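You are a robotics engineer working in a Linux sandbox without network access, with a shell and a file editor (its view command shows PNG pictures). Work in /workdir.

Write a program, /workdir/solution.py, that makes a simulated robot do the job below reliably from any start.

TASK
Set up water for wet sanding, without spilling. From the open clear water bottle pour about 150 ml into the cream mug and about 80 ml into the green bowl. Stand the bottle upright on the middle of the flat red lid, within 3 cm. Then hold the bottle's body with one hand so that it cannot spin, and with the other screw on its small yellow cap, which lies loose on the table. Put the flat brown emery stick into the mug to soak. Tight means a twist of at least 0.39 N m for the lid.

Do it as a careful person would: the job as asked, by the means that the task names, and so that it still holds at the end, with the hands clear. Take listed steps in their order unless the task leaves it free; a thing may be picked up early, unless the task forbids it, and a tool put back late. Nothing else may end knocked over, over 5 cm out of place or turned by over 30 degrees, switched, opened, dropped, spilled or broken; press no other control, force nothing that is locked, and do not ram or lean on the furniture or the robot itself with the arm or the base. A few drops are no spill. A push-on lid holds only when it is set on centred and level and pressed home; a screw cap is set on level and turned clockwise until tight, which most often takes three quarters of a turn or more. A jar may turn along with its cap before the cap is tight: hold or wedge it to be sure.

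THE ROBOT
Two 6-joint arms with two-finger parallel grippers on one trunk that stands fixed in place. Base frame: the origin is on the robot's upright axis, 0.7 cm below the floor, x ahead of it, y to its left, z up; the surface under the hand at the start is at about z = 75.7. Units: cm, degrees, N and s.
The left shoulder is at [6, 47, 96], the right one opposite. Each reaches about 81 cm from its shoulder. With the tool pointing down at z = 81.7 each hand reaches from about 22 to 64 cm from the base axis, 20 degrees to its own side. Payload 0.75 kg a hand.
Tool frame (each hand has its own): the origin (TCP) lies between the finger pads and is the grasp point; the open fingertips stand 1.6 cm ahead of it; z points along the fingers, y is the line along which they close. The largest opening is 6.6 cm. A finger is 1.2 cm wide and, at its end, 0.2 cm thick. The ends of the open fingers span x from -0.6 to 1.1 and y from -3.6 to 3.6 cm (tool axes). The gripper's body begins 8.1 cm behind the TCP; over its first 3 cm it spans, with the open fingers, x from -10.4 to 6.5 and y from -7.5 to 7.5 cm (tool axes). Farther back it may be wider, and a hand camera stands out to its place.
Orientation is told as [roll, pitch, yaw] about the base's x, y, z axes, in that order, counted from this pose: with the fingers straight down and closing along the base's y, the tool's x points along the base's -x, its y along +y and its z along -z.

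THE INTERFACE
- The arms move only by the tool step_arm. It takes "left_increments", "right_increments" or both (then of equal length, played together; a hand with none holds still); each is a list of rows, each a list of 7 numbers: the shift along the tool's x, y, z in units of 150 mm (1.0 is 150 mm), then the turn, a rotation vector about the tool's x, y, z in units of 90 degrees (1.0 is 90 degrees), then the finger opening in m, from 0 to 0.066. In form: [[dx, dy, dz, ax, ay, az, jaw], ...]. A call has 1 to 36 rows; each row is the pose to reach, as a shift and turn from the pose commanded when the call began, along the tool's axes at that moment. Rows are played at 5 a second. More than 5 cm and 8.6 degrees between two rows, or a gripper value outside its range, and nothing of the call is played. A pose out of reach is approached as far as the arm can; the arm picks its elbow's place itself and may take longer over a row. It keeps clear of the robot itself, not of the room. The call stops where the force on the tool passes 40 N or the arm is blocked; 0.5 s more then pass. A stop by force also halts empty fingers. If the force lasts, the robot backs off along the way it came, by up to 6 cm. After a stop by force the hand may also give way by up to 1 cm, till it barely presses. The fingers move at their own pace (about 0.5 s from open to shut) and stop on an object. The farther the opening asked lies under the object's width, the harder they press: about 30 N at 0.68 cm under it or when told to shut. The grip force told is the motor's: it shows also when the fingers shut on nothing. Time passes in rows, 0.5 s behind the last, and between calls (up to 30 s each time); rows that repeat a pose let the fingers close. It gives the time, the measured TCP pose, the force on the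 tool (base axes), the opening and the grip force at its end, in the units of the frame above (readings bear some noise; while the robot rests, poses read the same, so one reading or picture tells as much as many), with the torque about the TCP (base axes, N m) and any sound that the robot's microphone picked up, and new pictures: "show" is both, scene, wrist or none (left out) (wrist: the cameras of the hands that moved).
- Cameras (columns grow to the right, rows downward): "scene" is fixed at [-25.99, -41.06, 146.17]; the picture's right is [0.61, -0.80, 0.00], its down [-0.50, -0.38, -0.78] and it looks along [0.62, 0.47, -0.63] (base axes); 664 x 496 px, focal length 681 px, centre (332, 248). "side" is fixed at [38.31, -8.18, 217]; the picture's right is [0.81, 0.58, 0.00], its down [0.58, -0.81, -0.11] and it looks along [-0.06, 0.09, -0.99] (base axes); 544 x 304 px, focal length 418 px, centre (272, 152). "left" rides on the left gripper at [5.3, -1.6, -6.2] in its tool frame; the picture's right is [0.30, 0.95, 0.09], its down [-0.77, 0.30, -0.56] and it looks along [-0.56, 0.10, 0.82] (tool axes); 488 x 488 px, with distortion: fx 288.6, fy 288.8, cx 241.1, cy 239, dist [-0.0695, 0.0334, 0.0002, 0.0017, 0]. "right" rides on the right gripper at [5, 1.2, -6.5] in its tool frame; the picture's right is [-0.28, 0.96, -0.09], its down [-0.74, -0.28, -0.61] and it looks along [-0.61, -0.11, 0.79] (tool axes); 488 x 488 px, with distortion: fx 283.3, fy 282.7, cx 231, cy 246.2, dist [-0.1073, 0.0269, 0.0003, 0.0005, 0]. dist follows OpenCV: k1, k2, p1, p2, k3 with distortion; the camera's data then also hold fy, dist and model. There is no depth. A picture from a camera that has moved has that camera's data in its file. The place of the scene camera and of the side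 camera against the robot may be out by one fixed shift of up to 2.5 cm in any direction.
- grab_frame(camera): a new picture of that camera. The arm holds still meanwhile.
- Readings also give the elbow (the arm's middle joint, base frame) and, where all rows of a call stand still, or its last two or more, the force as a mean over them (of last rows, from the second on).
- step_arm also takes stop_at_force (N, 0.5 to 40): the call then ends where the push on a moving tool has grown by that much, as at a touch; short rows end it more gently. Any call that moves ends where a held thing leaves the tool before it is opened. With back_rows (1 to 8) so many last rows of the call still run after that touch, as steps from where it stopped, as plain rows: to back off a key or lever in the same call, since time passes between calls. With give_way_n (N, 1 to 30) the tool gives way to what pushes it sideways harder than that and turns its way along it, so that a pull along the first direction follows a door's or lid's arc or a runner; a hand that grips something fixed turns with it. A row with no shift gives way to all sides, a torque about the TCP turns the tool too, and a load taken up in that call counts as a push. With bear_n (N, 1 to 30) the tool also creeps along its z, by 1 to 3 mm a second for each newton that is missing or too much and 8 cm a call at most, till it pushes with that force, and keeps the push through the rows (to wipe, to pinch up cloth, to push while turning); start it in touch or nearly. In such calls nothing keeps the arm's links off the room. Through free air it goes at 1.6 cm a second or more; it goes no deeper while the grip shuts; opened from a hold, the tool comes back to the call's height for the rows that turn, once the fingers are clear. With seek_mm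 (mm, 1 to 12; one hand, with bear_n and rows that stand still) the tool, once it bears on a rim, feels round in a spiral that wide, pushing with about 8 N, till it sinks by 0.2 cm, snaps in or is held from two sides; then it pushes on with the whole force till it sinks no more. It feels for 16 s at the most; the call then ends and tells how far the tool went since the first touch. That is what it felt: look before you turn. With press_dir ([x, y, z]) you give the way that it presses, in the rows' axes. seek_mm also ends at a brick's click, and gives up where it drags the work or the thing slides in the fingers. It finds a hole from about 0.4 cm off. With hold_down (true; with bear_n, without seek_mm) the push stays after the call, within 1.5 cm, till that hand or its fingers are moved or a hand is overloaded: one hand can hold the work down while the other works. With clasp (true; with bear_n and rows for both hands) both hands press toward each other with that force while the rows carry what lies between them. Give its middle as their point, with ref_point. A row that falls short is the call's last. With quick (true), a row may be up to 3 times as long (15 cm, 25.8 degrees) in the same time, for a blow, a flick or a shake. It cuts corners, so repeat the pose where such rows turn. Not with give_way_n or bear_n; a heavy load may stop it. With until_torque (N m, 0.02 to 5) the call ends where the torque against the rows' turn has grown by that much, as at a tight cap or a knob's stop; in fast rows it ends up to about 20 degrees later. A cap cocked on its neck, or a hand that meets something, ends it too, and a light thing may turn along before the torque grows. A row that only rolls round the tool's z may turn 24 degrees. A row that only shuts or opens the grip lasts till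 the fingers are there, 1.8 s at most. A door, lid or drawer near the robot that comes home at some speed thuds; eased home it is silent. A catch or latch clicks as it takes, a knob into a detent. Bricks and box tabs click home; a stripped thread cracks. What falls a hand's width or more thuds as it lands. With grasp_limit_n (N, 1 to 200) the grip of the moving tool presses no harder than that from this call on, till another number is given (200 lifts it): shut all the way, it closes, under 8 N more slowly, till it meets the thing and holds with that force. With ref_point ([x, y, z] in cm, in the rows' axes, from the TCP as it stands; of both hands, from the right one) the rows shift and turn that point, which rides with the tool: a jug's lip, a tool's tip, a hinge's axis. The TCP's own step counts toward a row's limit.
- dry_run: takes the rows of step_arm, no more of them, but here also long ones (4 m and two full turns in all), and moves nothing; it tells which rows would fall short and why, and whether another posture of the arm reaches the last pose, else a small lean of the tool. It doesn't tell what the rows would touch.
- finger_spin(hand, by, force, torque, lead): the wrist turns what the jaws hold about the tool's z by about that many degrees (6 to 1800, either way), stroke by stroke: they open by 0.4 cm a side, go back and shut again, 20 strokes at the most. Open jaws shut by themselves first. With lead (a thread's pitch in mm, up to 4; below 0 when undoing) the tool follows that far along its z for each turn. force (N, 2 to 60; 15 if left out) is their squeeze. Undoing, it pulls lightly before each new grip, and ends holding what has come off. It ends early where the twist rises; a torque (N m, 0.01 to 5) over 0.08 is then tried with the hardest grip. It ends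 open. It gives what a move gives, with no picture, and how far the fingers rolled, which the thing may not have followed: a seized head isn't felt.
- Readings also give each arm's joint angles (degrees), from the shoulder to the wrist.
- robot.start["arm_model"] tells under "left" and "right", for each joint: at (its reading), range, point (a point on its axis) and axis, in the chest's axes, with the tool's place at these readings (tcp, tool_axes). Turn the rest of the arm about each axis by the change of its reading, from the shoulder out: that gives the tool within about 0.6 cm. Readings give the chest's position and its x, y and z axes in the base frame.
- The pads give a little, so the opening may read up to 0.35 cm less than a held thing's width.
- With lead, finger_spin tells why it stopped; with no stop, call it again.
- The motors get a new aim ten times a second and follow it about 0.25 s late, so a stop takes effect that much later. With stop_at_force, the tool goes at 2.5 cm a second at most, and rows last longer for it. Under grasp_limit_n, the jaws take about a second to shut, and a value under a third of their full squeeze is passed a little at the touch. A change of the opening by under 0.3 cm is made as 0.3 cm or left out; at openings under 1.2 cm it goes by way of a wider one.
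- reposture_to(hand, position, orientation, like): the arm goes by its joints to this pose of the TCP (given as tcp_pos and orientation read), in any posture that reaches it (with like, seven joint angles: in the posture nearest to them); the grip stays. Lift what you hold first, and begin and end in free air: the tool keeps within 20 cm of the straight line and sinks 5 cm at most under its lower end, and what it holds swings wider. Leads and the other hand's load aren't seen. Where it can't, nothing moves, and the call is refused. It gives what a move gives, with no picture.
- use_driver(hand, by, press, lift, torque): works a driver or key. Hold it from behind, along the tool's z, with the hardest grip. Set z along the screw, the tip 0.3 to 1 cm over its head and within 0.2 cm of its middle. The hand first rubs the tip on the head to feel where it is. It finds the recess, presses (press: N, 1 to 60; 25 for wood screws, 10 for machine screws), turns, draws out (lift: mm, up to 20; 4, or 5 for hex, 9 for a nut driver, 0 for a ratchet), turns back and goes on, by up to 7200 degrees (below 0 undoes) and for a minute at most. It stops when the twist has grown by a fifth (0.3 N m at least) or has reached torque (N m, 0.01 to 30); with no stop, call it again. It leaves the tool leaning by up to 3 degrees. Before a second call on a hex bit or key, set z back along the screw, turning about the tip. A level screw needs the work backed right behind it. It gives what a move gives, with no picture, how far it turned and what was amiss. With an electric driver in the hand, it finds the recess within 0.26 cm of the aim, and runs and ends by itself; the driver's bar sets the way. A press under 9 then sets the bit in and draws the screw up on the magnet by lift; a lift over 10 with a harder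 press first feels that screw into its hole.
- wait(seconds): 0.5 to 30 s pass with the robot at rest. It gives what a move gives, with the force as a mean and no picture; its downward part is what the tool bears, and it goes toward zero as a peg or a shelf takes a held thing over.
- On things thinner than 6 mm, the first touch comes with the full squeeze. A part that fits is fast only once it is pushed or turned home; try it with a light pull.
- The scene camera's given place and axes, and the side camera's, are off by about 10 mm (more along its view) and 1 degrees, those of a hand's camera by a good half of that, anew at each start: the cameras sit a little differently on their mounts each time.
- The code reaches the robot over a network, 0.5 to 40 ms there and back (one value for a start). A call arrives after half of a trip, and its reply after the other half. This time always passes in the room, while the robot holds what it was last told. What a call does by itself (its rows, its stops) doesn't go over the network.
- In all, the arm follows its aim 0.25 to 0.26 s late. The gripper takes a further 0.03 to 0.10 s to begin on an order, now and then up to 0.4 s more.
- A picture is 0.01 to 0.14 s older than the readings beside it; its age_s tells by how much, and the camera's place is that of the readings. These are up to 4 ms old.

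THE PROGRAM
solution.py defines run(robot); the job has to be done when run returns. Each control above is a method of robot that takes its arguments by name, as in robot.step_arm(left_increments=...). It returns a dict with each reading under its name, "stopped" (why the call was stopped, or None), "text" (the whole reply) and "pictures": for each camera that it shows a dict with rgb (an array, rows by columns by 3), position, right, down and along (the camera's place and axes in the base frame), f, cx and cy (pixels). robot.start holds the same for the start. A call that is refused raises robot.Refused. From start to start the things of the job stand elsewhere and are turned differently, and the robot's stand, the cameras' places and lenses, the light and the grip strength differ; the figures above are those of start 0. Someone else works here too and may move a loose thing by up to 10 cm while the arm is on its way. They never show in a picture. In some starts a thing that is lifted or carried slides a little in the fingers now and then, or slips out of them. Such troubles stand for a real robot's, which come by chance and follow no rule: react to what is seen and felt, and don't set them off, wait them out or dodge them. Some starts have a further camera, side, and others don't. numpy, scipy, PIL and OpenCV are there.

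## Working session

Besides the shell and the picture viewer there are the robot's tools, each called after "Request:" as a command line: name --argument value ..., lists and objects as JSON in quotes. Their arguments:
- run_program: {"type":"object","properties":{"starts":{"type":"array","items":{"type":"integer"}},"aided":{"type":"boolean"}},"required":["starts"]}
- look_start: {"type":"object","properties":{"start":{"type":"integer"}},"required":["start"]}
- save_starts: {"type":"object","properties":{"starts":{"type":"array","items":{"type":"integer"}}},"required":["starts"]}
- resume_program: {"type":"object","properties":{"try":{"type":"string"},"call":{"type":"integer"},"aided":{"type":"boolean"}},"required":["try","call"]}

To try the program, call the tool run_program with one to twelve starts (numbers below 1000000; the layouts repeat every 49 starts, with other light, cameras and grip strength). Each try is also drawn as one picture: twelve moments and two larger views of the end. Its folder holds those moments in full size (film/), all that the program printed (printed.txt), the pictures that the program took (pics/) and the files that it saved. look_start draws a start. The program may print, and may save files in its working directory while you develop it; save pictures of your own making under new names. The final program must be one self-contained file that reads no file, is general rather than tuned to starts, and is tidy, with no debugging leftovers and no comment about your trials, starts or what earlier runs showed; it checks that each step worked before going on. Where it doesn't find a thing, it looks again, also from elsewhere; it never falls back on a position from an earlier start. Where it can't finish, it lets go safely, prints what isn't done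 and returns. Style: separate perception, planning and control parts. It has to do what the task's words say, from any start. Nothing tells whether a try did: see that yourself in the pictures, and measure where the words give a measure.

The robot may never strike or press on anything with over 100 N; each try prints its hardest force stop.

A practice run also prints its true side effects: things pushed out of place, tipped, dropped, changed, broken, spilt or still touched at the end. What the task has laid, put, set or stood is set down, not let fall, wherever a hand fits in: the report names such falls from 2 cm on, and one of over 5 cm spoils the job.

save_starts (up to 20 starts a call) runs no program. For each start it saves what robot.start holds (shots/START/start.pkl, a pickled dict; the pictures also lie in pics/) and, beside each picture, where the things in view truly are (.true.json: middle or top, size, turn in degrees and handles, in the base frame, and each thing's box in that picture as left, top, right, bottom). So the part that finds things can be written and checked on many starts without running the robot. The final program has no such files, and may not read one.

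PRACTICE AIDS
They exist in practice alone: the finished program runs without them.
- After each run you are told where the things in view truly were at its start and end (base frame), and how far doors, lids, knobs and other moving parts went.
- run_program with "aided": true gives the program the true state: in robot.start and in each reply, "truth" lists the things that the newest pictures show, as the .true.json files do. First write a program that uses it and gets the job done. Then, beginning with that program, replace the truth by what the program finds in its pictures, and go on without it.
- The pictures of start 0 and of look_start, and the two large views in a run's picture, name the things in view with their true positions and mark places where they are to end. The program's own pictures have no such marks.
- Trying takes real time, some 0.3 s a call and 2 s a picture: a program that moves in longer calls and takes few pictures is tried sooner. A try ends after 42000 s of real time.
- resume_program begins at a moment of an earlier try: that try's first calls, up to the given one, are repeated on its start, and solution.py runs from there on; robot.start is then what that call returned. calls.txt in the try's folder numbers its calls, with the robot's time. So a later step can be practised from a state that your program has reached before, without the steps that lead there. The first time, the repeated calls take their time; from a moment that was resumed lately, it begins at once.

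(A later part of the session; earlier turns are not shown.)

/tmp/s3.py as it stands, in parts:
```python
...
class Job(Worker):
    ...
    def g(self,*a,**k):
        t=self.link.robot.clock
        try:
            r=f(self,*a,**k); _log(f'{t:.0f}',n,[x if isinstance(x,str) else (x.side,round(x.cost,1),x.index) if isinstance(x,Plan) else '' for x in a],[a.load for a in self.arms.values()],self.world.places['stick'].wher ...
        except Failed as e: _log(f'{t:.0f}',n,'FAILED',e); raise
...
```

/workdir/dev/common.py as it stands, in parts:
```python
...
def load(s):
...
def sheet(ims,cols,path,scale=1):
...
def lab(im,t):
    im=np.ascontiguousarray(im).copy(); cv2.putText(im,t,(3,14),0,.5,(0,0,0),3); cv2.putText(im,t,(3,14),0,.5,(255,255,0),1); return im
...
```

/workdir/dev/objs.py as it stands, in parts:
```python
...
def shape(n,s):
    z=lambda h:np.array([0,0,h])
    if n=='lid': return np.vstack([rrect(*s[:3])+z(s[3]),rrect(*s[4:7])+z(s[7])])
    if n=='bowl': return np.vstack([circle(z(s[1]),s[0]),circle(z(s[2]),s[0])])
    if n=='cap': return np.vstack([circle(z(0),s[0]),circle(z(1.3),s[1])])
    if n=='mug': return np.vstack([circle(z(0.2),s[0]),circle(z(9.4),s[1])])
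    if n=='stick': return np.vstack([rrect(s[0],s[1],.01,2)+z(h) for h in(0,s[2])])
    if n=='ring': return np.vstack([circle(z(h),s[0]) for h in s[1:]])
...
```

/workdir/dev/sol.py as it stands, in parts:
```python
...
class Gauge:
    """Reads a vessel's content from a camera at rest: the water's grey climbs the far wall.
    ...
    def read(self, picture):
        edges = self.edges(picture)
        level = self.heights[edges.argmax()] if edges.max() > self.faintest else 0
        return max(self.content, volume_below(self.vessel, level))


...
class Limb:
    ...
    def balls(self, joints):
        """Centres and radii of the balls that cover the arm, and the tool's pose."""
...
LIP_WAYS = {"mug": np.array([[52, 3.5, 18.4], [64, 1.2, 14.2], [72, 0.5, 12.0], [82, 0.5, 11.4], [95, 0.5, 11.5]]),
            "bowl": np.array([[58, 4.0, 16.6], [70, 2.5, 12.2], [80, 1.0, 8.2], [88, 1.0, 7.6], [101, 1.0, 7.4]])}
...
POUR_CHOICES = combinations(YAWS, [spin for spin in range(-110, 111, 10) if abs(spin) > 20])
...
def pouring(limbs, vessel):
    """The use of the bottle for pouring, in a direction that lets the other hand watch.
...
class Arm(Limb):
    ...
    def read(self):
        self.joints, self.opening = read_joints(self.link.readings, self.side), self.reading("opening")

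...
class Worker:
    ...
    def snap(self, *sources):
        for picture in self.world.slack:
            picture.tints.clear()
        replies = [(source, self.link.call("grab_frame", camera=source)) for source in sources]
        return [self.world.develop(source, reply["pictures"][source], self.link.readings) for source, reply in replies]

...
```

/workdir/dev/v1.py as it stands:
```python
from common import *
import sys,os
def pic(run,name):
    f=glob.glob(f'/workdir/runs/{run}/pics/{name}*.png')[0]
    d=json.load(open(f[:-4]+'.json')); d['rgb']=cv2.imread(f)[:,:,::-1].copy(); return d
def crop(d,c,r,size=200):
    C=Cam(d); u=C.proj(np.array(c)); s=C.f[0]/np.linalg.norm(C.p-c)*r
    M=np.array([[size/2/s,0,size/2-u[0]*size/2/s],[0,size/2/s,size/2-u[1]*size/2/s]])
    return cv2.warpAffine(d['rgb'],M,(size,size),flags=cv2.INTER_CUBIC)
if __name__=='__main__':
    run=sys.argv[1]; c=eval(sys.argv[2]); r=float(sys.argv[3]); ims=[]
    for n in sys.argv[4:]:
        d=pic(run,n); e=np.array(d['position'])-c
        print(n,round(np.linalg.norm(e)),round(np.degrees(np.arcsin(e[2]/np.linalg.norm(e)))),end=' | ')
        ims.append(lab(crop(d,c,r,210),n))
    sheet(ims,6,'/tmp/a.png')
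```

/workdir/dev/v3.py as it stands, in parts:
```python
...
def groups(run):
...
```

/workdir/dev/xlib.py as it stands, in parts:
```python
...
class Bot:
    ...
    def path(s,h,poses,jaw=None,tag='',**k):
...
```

View /workdir/runs/035_start367/film.png

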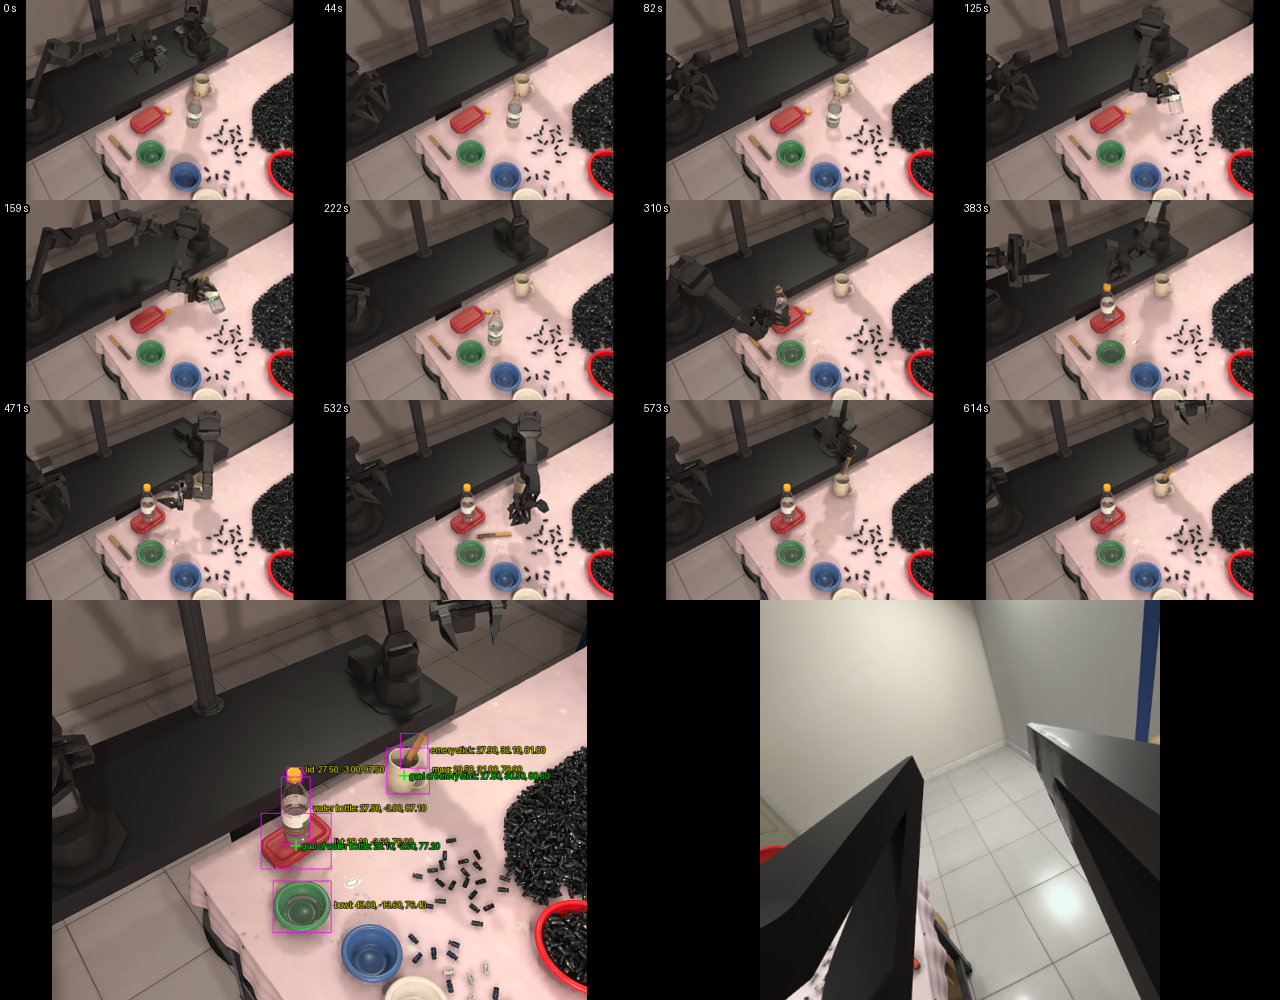

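View /workdir/runs/035_start404/film.png

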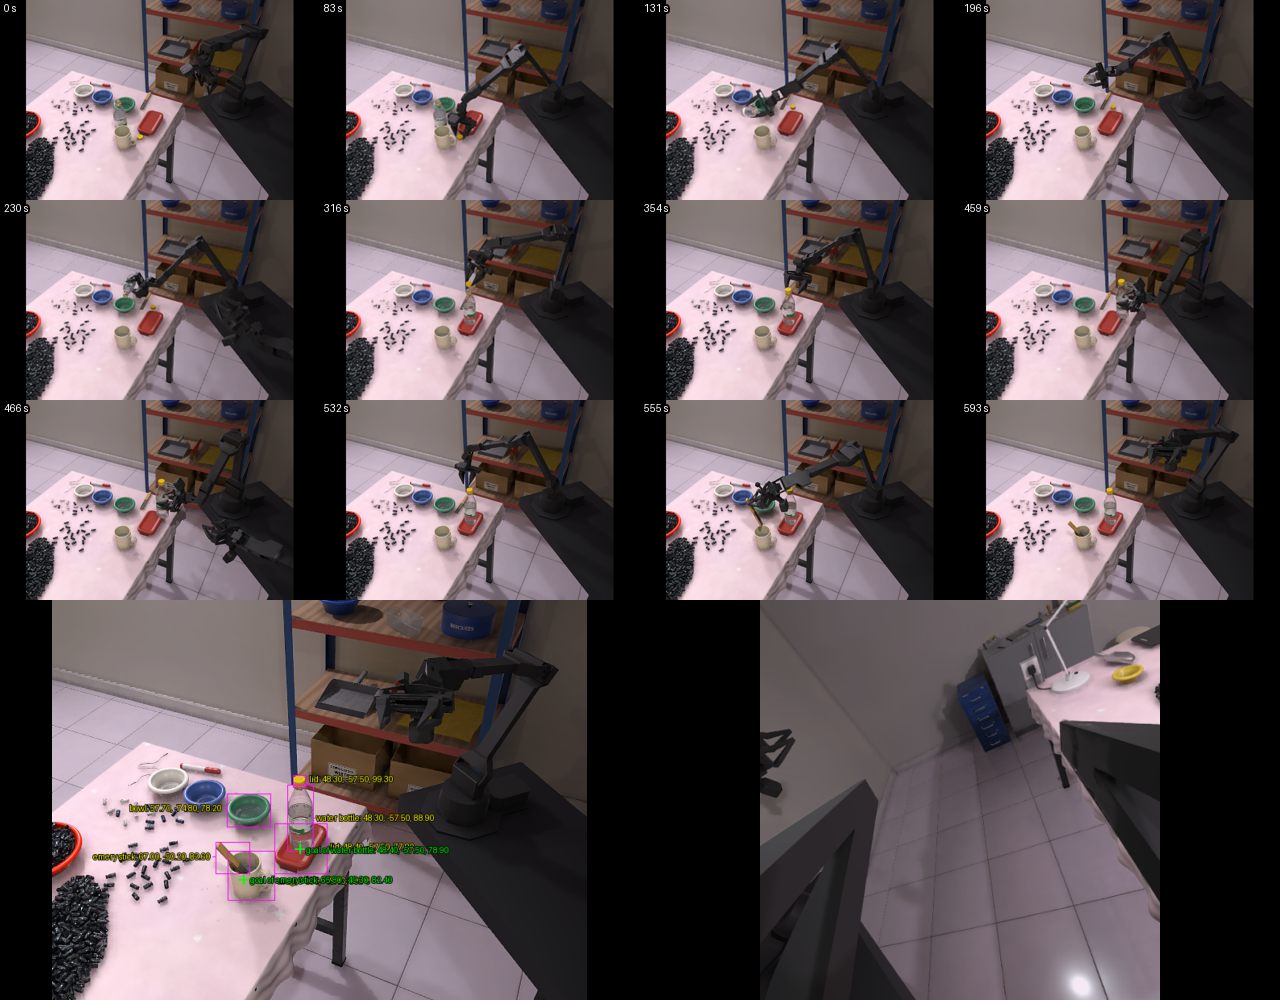

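```bash
cd /workdir/dev; python3 v1.py 035_start367 '[46,-5,75]' 13 180_right 195_left 204_left 226_left 246_left 262_left 268_left 278_left 037_scene 038_side 275_scene 276_side; ls ../runs/035_start367/film
```

```text
180_right 18 47 | 195_left 27 72 | 204_left 22 77 | 226_left 22 77 | 246_left 22 77 | 00_0s.png
01_44s.png
02_82s.png
03_125s.png
04_159s.png
05_222s.png
06_310s.png
07_383s.png
08_471s.png
09_532s.png
10_573s.png
11_614s.pngTraceback (most recent call last):
  File "/workdir/dev/v1.py", line 13, in <module>
    d=pic(run,n); e=np.array(d['position'])-c
  File "/workdir/dev/v1.py", line 4, in pic
    f=glob.glob(f'/workdir/runs/{run}/pics/{name}*.png')[0]
      ~~~~~~~~~~~~~~~~~~~~~~~~~~~~~~~~~~~~~~~~~~~~~~~~~~^^^
IndexError: list index out of range
```

View /tmp/a.png

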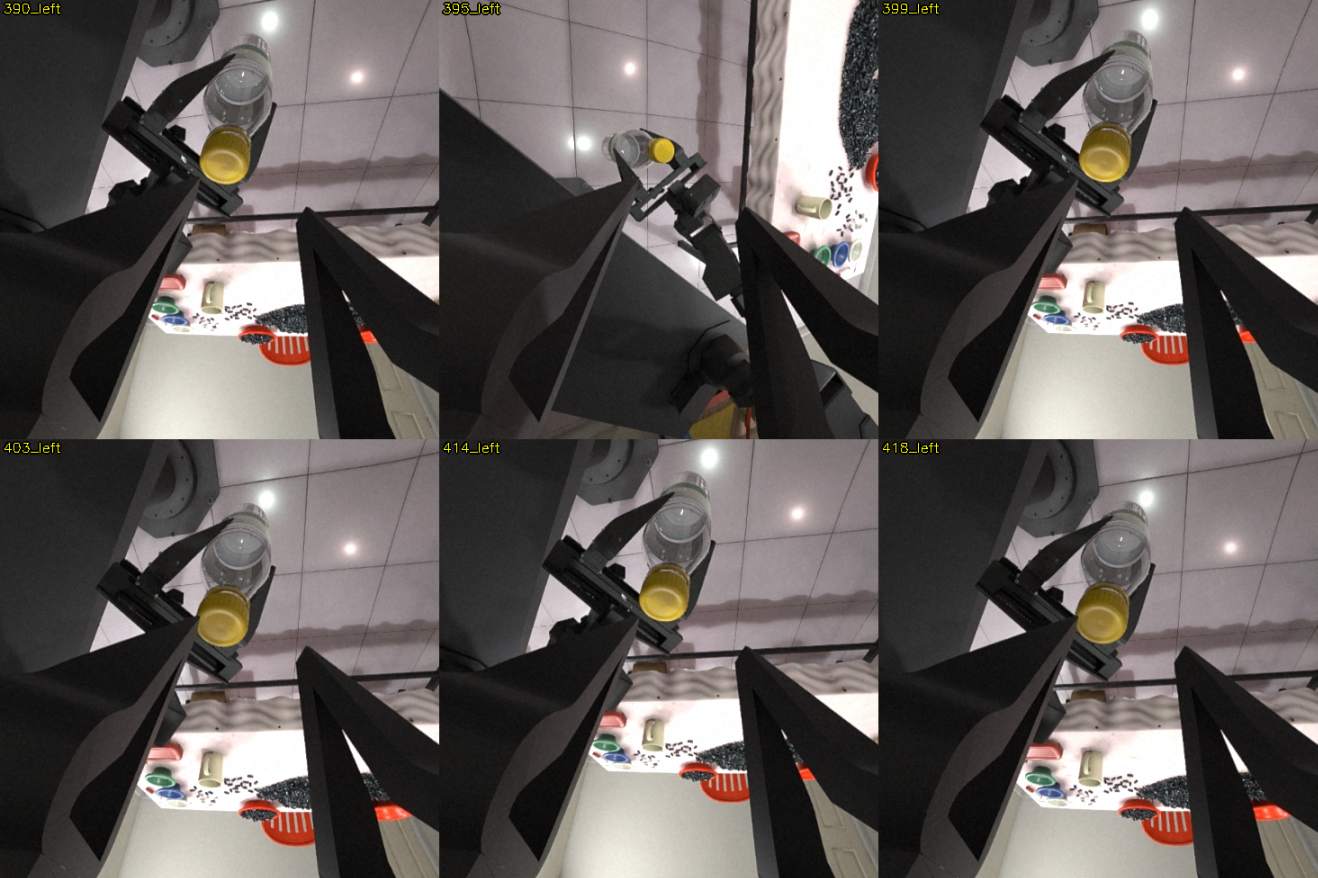

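```bash
cd /workdir/dev; N=$(ls ../runs/035_start367/pics | grep 'left.png' | sed 's/.png//' | awk -F_ '$1>=204 && $1<=270' | awk 'NR%2==1' | tr '\n' ' '); python3 v1.py 035_start367 '[46,-9,75]' 13 $N >/dev/null; python3 - <<'EOF'
import cv2,numpy as np
a=cv2.imread('/tmp/a.png'); R=[]
for n in ('02_82s','05_222s','06_310s','11_614s'):
    im=cv2.imread(f'/workdir/runs/035_start367/film/{n}.png'); h,w=im.shape[:2]; R.append(cv2.resize(im[int(h*.58):int(h*.88),int(w*.38):int(w*.68)],(315,236),interpolation=cv2.INTER_CUBIC))
cv2.imwrite('/tmp/a.png',np.vstack([a,np.hstack(R)]))
EOF
```

```text
(no output)
```

View /tmp/a.png

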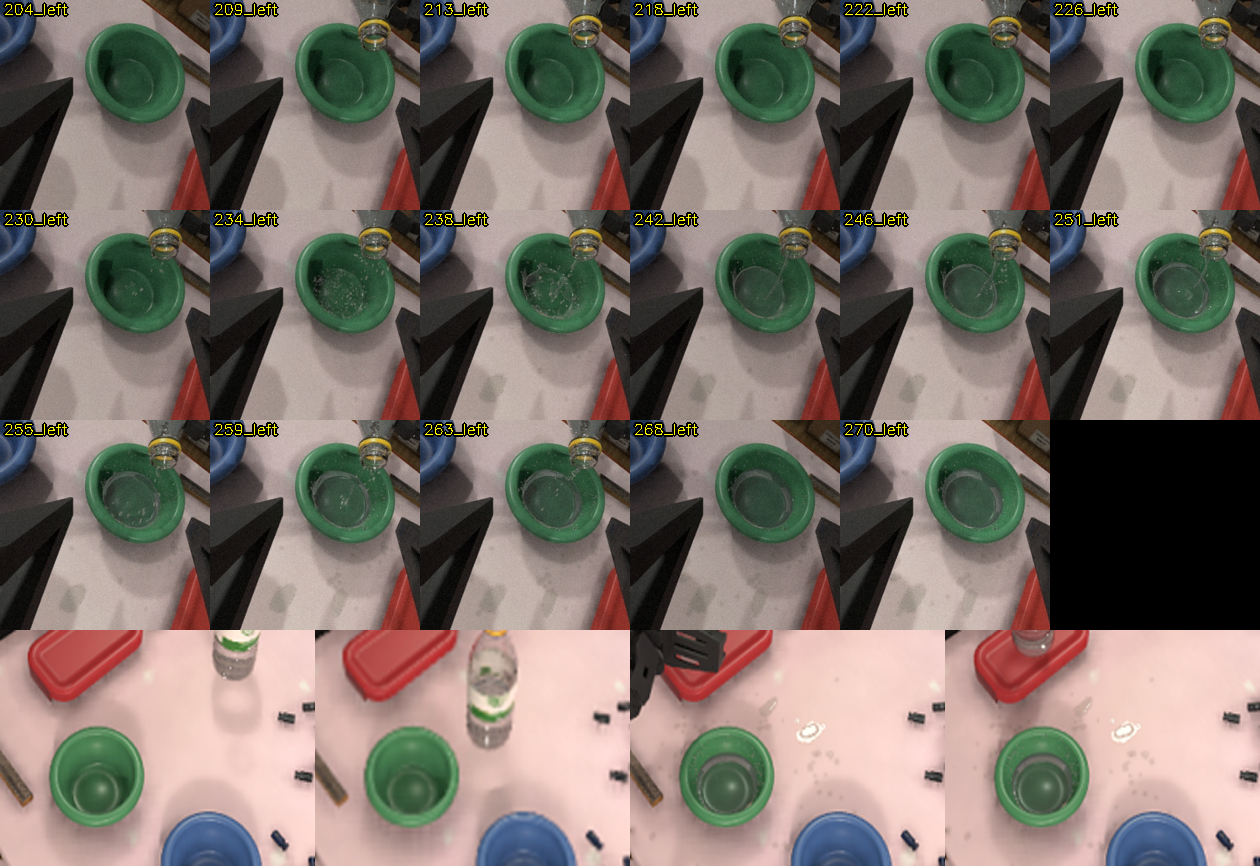

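```bash
cd /workdir/dev; cat > w6.py <<'EOF'
# wet spots: ratio of the last to the first watching picture of each pour
from v3 import *
def diff(run,g):
    a=np.mean([pic(run,n)['rgb'].astype(np.float32) for n in g[:1]],axis=0); b=np.mean([pic(run,n)['rgb'].astype(np.float32) for n in g[-3:]],axis=0)
    a,b=[cv2.GaussianBlur(x,(0,0),1.0).mean(2)+10 for x in(a,b)]; r=np.log(b/a); r-=cv2.medianBlur(np.clip(r*400+128,0,255).astype(np.uint8),61)/400-.32
    return cv2.resize(np.clip(200+r*900,0,255).astype(np.uint8),(250,250),interpolation=cv2.INTER_AREA)
ims=[]
for d in sorted(sum([glob.glob(f'/workdir/runs/{r}_*') for r in sys.argv[2:]],[])):
    run=os.path.basename(d); G=groups(run)
    if G: ims.append(lab(np.dstack([diff(run,G[int(sys.argv[1])])]*3),run[-3:]))
sheet(ims,7,'/tmp/a.png')
EOF
python3 w6.py -1 032 033 035
```

```text
(no output)
```

View /tmp/a.png

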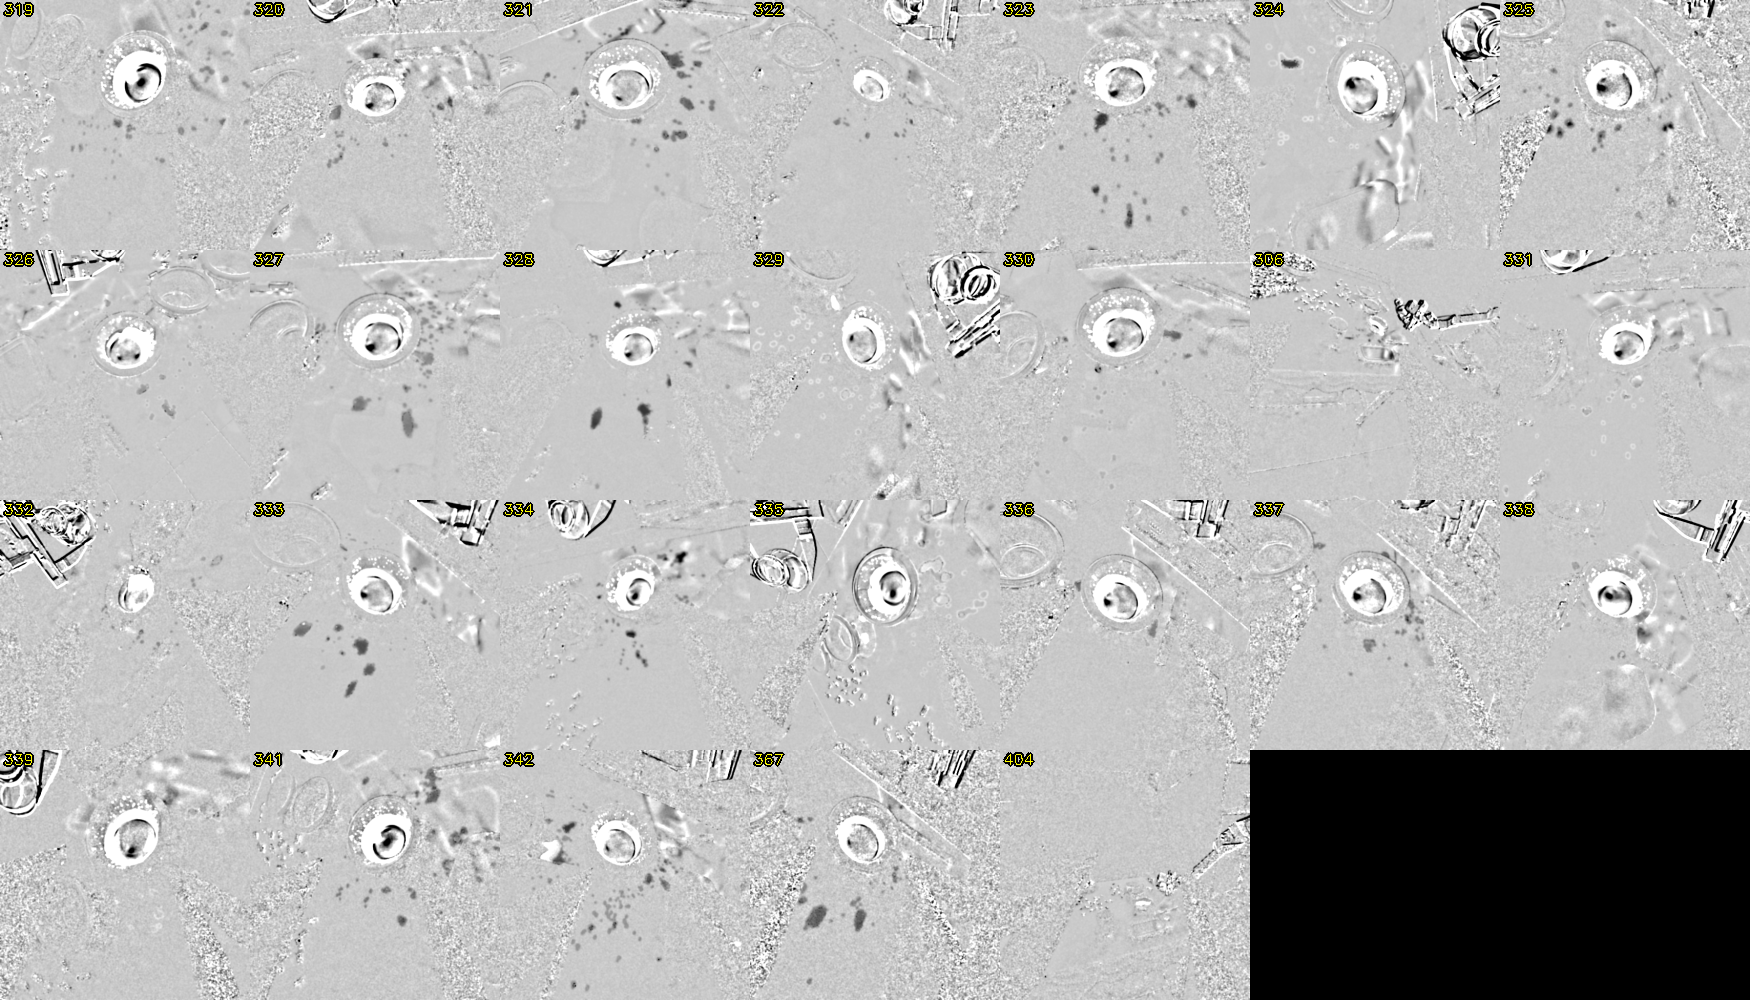

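```bash
cd /workdir/dev; cat harness.py; ls *.py | tr '\n' ' '; cat > w7.py <<'EOF'
from w1 import *
import sol
for n in (0,7,10,12,24,27):
    W,L,a,o=snap(n,'bowl'); use=pouring(L.values(),'bowl'); base=LIP_WAYS['bowl'].copy(); out=[]
    for dz in (0,0.5,1,1.5,2):
        LIP_WAYS['bowl'][2:,2]=base[2:,2]-dz; p=use(a)
        if p.side:
            tw,sp=(c[p.index] for c in POUR_CHOICES); C,R,_=a.balls(p.joints); 
            out.append(f'dz{dz} c{p.cost:.1f} tw{tw} sp{sp} floor{(C[...,2]-R-W.table_height).min():.1f}')
        else: out.append(f'dz{dz} none')
    LIP_WAYS['bowl'][:]=base; print(n,' | '.join(out))
EOF
python3 w7.py
```

```text
# ================================================================ DEV HARNESS
import pickle,time,traceback,functools
np.set_printoptions(suppress=True,precision=2,linewidth=200)
class Spy:
    def __init__(s,robot):
        s.r=robot; s.start=robot.start; s.Refused=robot.Refused; s.log=[('start',{},robot.start)]; s.truth={}; s.stack=[]; s.upd(robot.start); s.clock=0; s.notes=[]
    def upd(s,o):
        s.clock=o.get('clock',getattr(s,'__dict__').get('clock',0))
        for t in o.get('truth') or []:
            n=t['name']
            if n=='lid': n='cap' if t['size'][0]<6 else 'lid'
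            n={'water bottle':'bottle','emery stick':'stick'}.get(n,n)
            if n=='bowl' and n in s.truth and norm(np.subtract(t['centre'],s.truth[n]['centre']))>11: continue
            s.truth[n]=t
    def __getattr__(s,name):
        def f(**k):
            t=time.time(); o=getattr(s.r,name)(**k); s.log.append((name,dict(k,tag='/'.join(s.stack),real=time.time()-t),o)); s.upd(o)
            if o.get('stopped'): say('STOP',o['stopped'][:200])
            ex=[l for l in o.get('text','').split('\n') if not l.startswith(('left_','right_','clock','chest','stopped','left joints','right joints','stops so far')) and l.strip()]
            if name!='grab_frame' and ex and not all(l.startswith(('played','all ','waited')) for l in ex): say('TEXT',name,ex)
            return o
        return f
BAD=[]
def say(*a):
    if any(isinstance(x,str) and x=='RAISED' for x in a) and not SPY.stack: BAD.append(f'{len(SPY.log)-1}{a[0]}{a[2][6:60]}')
    print(f'[{len(SPY.log)-1} t={SPY.clock:.0f}]'+' '*len(SPY.stack),*a)
def true_foot(n):
    t=SPY.truth.get(n)
    if not t: return np.full(3,np.nan)
    c=np.array([*t['centre'][:2],t['foot_top_z'][0]])
    return c-1.9*turn(EZ,t['yaw'])@EX if n=='mug' else c
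def short(v):
    if isinstance(v,Plan): return f'Plan({v.cost:.1f} {v.side} #{v.index} {v.joints[-1].round() if v.side else ""})'
    if isinstance(v,Limb): return v.side
    if isinstance(v,(str,int,bool,np.bool_)) or v is None: return str(v)
    if isinstance(v,float): return f'{v:.2f}'
    if isinstance(v,tuple): return '('+','.join(map(short,v))+')'
    if isinstance(v,np.ndarray): return str(v[:3,3].round(2 if abs(v[2,3])<5 else 1) if v.shape==(4,4) else v.round(1) if v.size<7 else '#')
    return '.'
def trace(cls,name,after=None,before=True):
    g=getattr(cls,name,None)
    if g is None: return
    @functools.wraps(g)
    def f(self,*a,**k):
        d=f"{getattr(self,'side','')[:1]} {name}({', '.join(map(short,a))})"
        if before: say(d)
        SPY.stack.append(name+''.join(':'+x for x in a if isinstance(x,str))); t=time.process_time()
        try: r=g(self,*a,**k)
        except Exception as e:
            SPY.stack.pop(); say(d,'RAISED',repr(e)[:150]); raise
        SPY.stack.pop(); t=time.process_time()-t
        if after or r is not None: say(d,'->',short(r),after(self,*a) if after else '',f'cpu {t:.1f}' if t>1 else '')
        return r
    setattr(cls,name,f)
def arm_state(a): return f"q={a.joints.round()} F={a.reading('wrist_force')} jaw={a.opening} {a.reading('finger_force')}"
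def world_state(j,*a):
    W=j.world; new=list(W.newest.values()); out=[]
    for n in W.places:
        s=''.join(f'{s.picture.source[:2]}{s.cover*10:.0f}' for s in W.places[n].sightings if s.picture in new)
        out.append(f"{n} {(W.foot(n)-true_foot(n) if SPY.truth else W.foot(n)).round(1)} {s}")
    SPY.notes.append((len(SPY.log)-1,dict(errors=W.errors.copy(),table=W.table_height,places={n:m.where.copy() for n,m in W.places.items()},frames={k:p.frame.copy() for k,p in W.newest.items()},cloths=dict(W.cloths),mounts={k:W.mount(k) for k in W.mounts},grips={k:(a.load,a.grip) for k,a in j.arms.items()},tools={k:a.tool for k,a in j.arms.items()},handles=dict(W.handles))))
    if a and isinstance(a[0],Limb): out.append(f'slack {small_vector(W.arm_errors(a[0].side)[2])}')
    return '; '.join(out)
trace(Arm,'travel',lambda s,g:f'dq={(s.joints-g).round(1)} '+arm_state(s),False)
trace(Arm,'line',lambda s,*T:f'err={s.tool[:3,3]-T[-1][:3,3]} {turn_of(s.tool[:3,:3]@T[-1][:3,:3].T).round(1)} '+arm_state(s),False)
trace(Arm,'set_jaw',lambda s,*T:arm_state(s),False)
for n_ in ('survey','glance','find'): trace(Worker,n_,world_state,n_!='glance')
for n_ in ('reach','let_go','pick_up','set_down','take','bring'): trace(Worker,n_)
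for n_ in ('make_room','stand_bottle','set_cap','screw_cap','soak_stick'): trace(Job,n_)
trace(Job,'tip',lambda s,*a:' '.join(READ)+str(READ.clear() or ''),False)
READ=[]; _read=Gauge.read
def gread(s,p):
    r=_read(s,p); READ.append(f"{SPY.truth.get('bottle',{}).get('tilt','')}:{r:.0f}"); return r
Gauge.read=gread
trace(Worker,'recover')
def cap_true(*a):
    T=SPY.truth
    return f"true {np.subtract(T['cap']['centre'],T['bottle']['centre'])-[0,0,10.7]} {T['cap']['tilt']} {T['bottle']['tilt']}" if T else ''
trace(Job,'cap_offset',cap_true,False)
trace(Job,'stroke',lambda s,a,*r:arm_state(a),False)
trace(Worker,'grasp',lambda s,a,n:f'grip {a.grip[:3,3]}',False)
trace(Job,'pour',lambda s,v:f'POURED {s.poured[v]:.0f}'+str(READ.clear() or ''))
def dump():
    pickle.dump(SPY.log,open('log.pkl','wb')); pickle.dump(SPY.notes,open('notes.pkl','wb'))
def save_world(j,name):
    W=copy.copy(j.world); W.marks=[]; W.fingers=[]; W.slack={}; W.newest={}; W.places={n:Mark(n,m.where) for n,m in W.places.items()}
    pickle.dump({k:v for k,v in vars(W).items() if k not in('kinematics','places')}|{'places':{n:m.where for n,m in W.places.items()}},open(name,'wb'))
JOB=[]; _init=Job.__init__
def jinit(s,r): _init(s,r); JOB.append(s)
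Job.__init__=jinit
real_run=globals().get('run')
def main(robot): real_run(robot)
def run(robot):
    global SPY
    SPY=Spy(robot); t=time.time()
    try: main(SPY)
    except Exception: print(traceback.format_exc())
    dump(); print('REAL',round(time.time()-t),'CPU',round(time.process_time()),'SIM',SPY.clock); print(' '*2600,BAD[:5],[round(float(v)) for v in JOB[0].poured.values()])
def resume(robot,name):
    class U(pickle.Unpickler):
        def persistent_load(s,k): return robot if k=='robot' else SHAPES.get(k) or globals()[k]
        def find_class(s,m,n): return globals()[n] if m.startswith('sol') else super().find_class(m,n)
    j=U(open(f'/workdir/snaps/{name}.pkl','rb')).load(); JOB.append(j); return j
c1.py common.py e1.py e2.py e3.py e4.py e5.py e6.py e7.py ed.py edge.py ends.py f0.py f1.py f2.py f3.py f4.py f5.py f6.py f7.py f8.py f9.py fing.py fing2.py fing3.py g1.py g2.py g3.py g4.py h1.py h2.py harness.py k1.py k2.py k3.py k4.py mksnap.py mock.py objs.py p1.py p2.py p3.py p4.py p5.py p6.py p7.py q1.py q2.py q3.py q4.py rp.py sh.py sn.py sol.py sol019.py sol020.py sol028.py sol029.py sol030.py sol031.py sol032.py sol034.py sol035.py solx.py t1.py t2.py t3.py t4.py t5.py t6.py t7.py t8.py tl.py tl2.py v1.py v2.py v3.py v4.py v5.py v6.py v7.py w1.py w2.py w3.py w4.py w5.py w6.py w7.py xlib.py ylib.py 0 dz0 c2.2 tw160 sp-70 floor2.3 | dz0.5 c3.0 tw150 sp-60 floor1.8 | dz1 c4.1 tw150 sp-60 floor1.3 | dz1.5 c5.8 tw150 sp-60 floor0.8 | dz2 c8.1 tw150 sp-50 floor0.3
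7 dz0 c5.9 tw240 sp80 floor1.5 | dz0.5 c7.3 tw240 sp80 floor1.0 | dz1 c8.7 tw240 sp70 floor1.4 | dz1.5 c10.6 tw240 sp70 floor0.9 | dz2 c13.7 tw240 sp70 floor0.4
10 dz0 c5.3 tw260 sp80 floor1.3 | dz0.5 c6.4 tw260 sp70 floor1.8 | dz1 c7.7 tw260 sp70 floor1.3 | dz1.5 c9.7 tw260 sp70 floor0.8 | dz2 c12.8 tw260 sp70 floor0.3
12 dz0 c12.0 tw60 sp-70 floor2.4 | dz0.5 c13.0 tw60 sp-70 floor1.9 | dz1 c14.5 tw60 sp-70 floor1.4 | dz1.5 c16.7 tw60 sp-60 floor0.9 | dz2 c19.2 tw70 sp-60 floor0.4
24 dz0 c2.0 tw150 sp-70 floor2.3 | dz0.5 c2.8 tw150 sp-70 floor1.8 | dz1 c4.0 tw140 sp-60 floor1.3 | dz1.5 c5.6 tw140 sp-60 floor0.8 | dz2 c8.0 tw140 sp-60 floor0.3
27 dz0 c8.8 tw240 sp70 floor2.3 | dz0.5 c9.8 tw240 sp70 floor1.8 | dz1 c11.4 tw240 sp70 floor1.3 | dz1.5 c13.9 tw240 sp70 floor0.8 | dz2 c17.6 tw240 sp70 floor0.3
```

```bash
cd /workdir/dev; cat > w8.py <<'EOF'
import glob,os,pickle,numpy as np,cv2,sys
import sol as S
from common import sheet,lab
ims=[]
for key in sys.argv[1:]:
    f=glob.glob(f'/tmp/pours/*_{key}-bowl*.pkl')[0]; P,foot=pickle.load(open(f,'rb'))
    G=S.Gauge('bowl',foot,P[:1],0); G.faintest=.055; R=[G.read(p) for p in P]; k=next(i for i,r in enumerate(R) if r>3)
    print(key,k,len(P),np.round(R[k:]).astype(int))
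    for i in range(k-4,k+4): ims.append(lab(cv2.resize(P[i].rgb,(200,200)),f'{key} {R[i]:.0f}'))
sheet(ims,8,'/tmp/a.png')
EOF
python3 w8.py 330 336 339 327 333 321
```

```text
330 19 37 [36 23 28 32 41 45 59 56 70 73 76 77 79 85 85 93 93 93]
336 15 30 [27 30 32 42 49 50 58 67 77 71 77 90 88 87 88]
339 13 27 [17 19 32 41 42 56 59 58 68 70 76 79 79 79]
327 15 30 [19 32 38 39 45 58 56 64 65 73 73 80 84 84 84]
333 15 31 [ 50   0   0  50  62  61  73  76  77  79  93  90  88 101 101 100]
321 14 34 [17 20 28 32 43 52 53 50 56 59 62 67 68 68 73 79 82 85 84 84]
```

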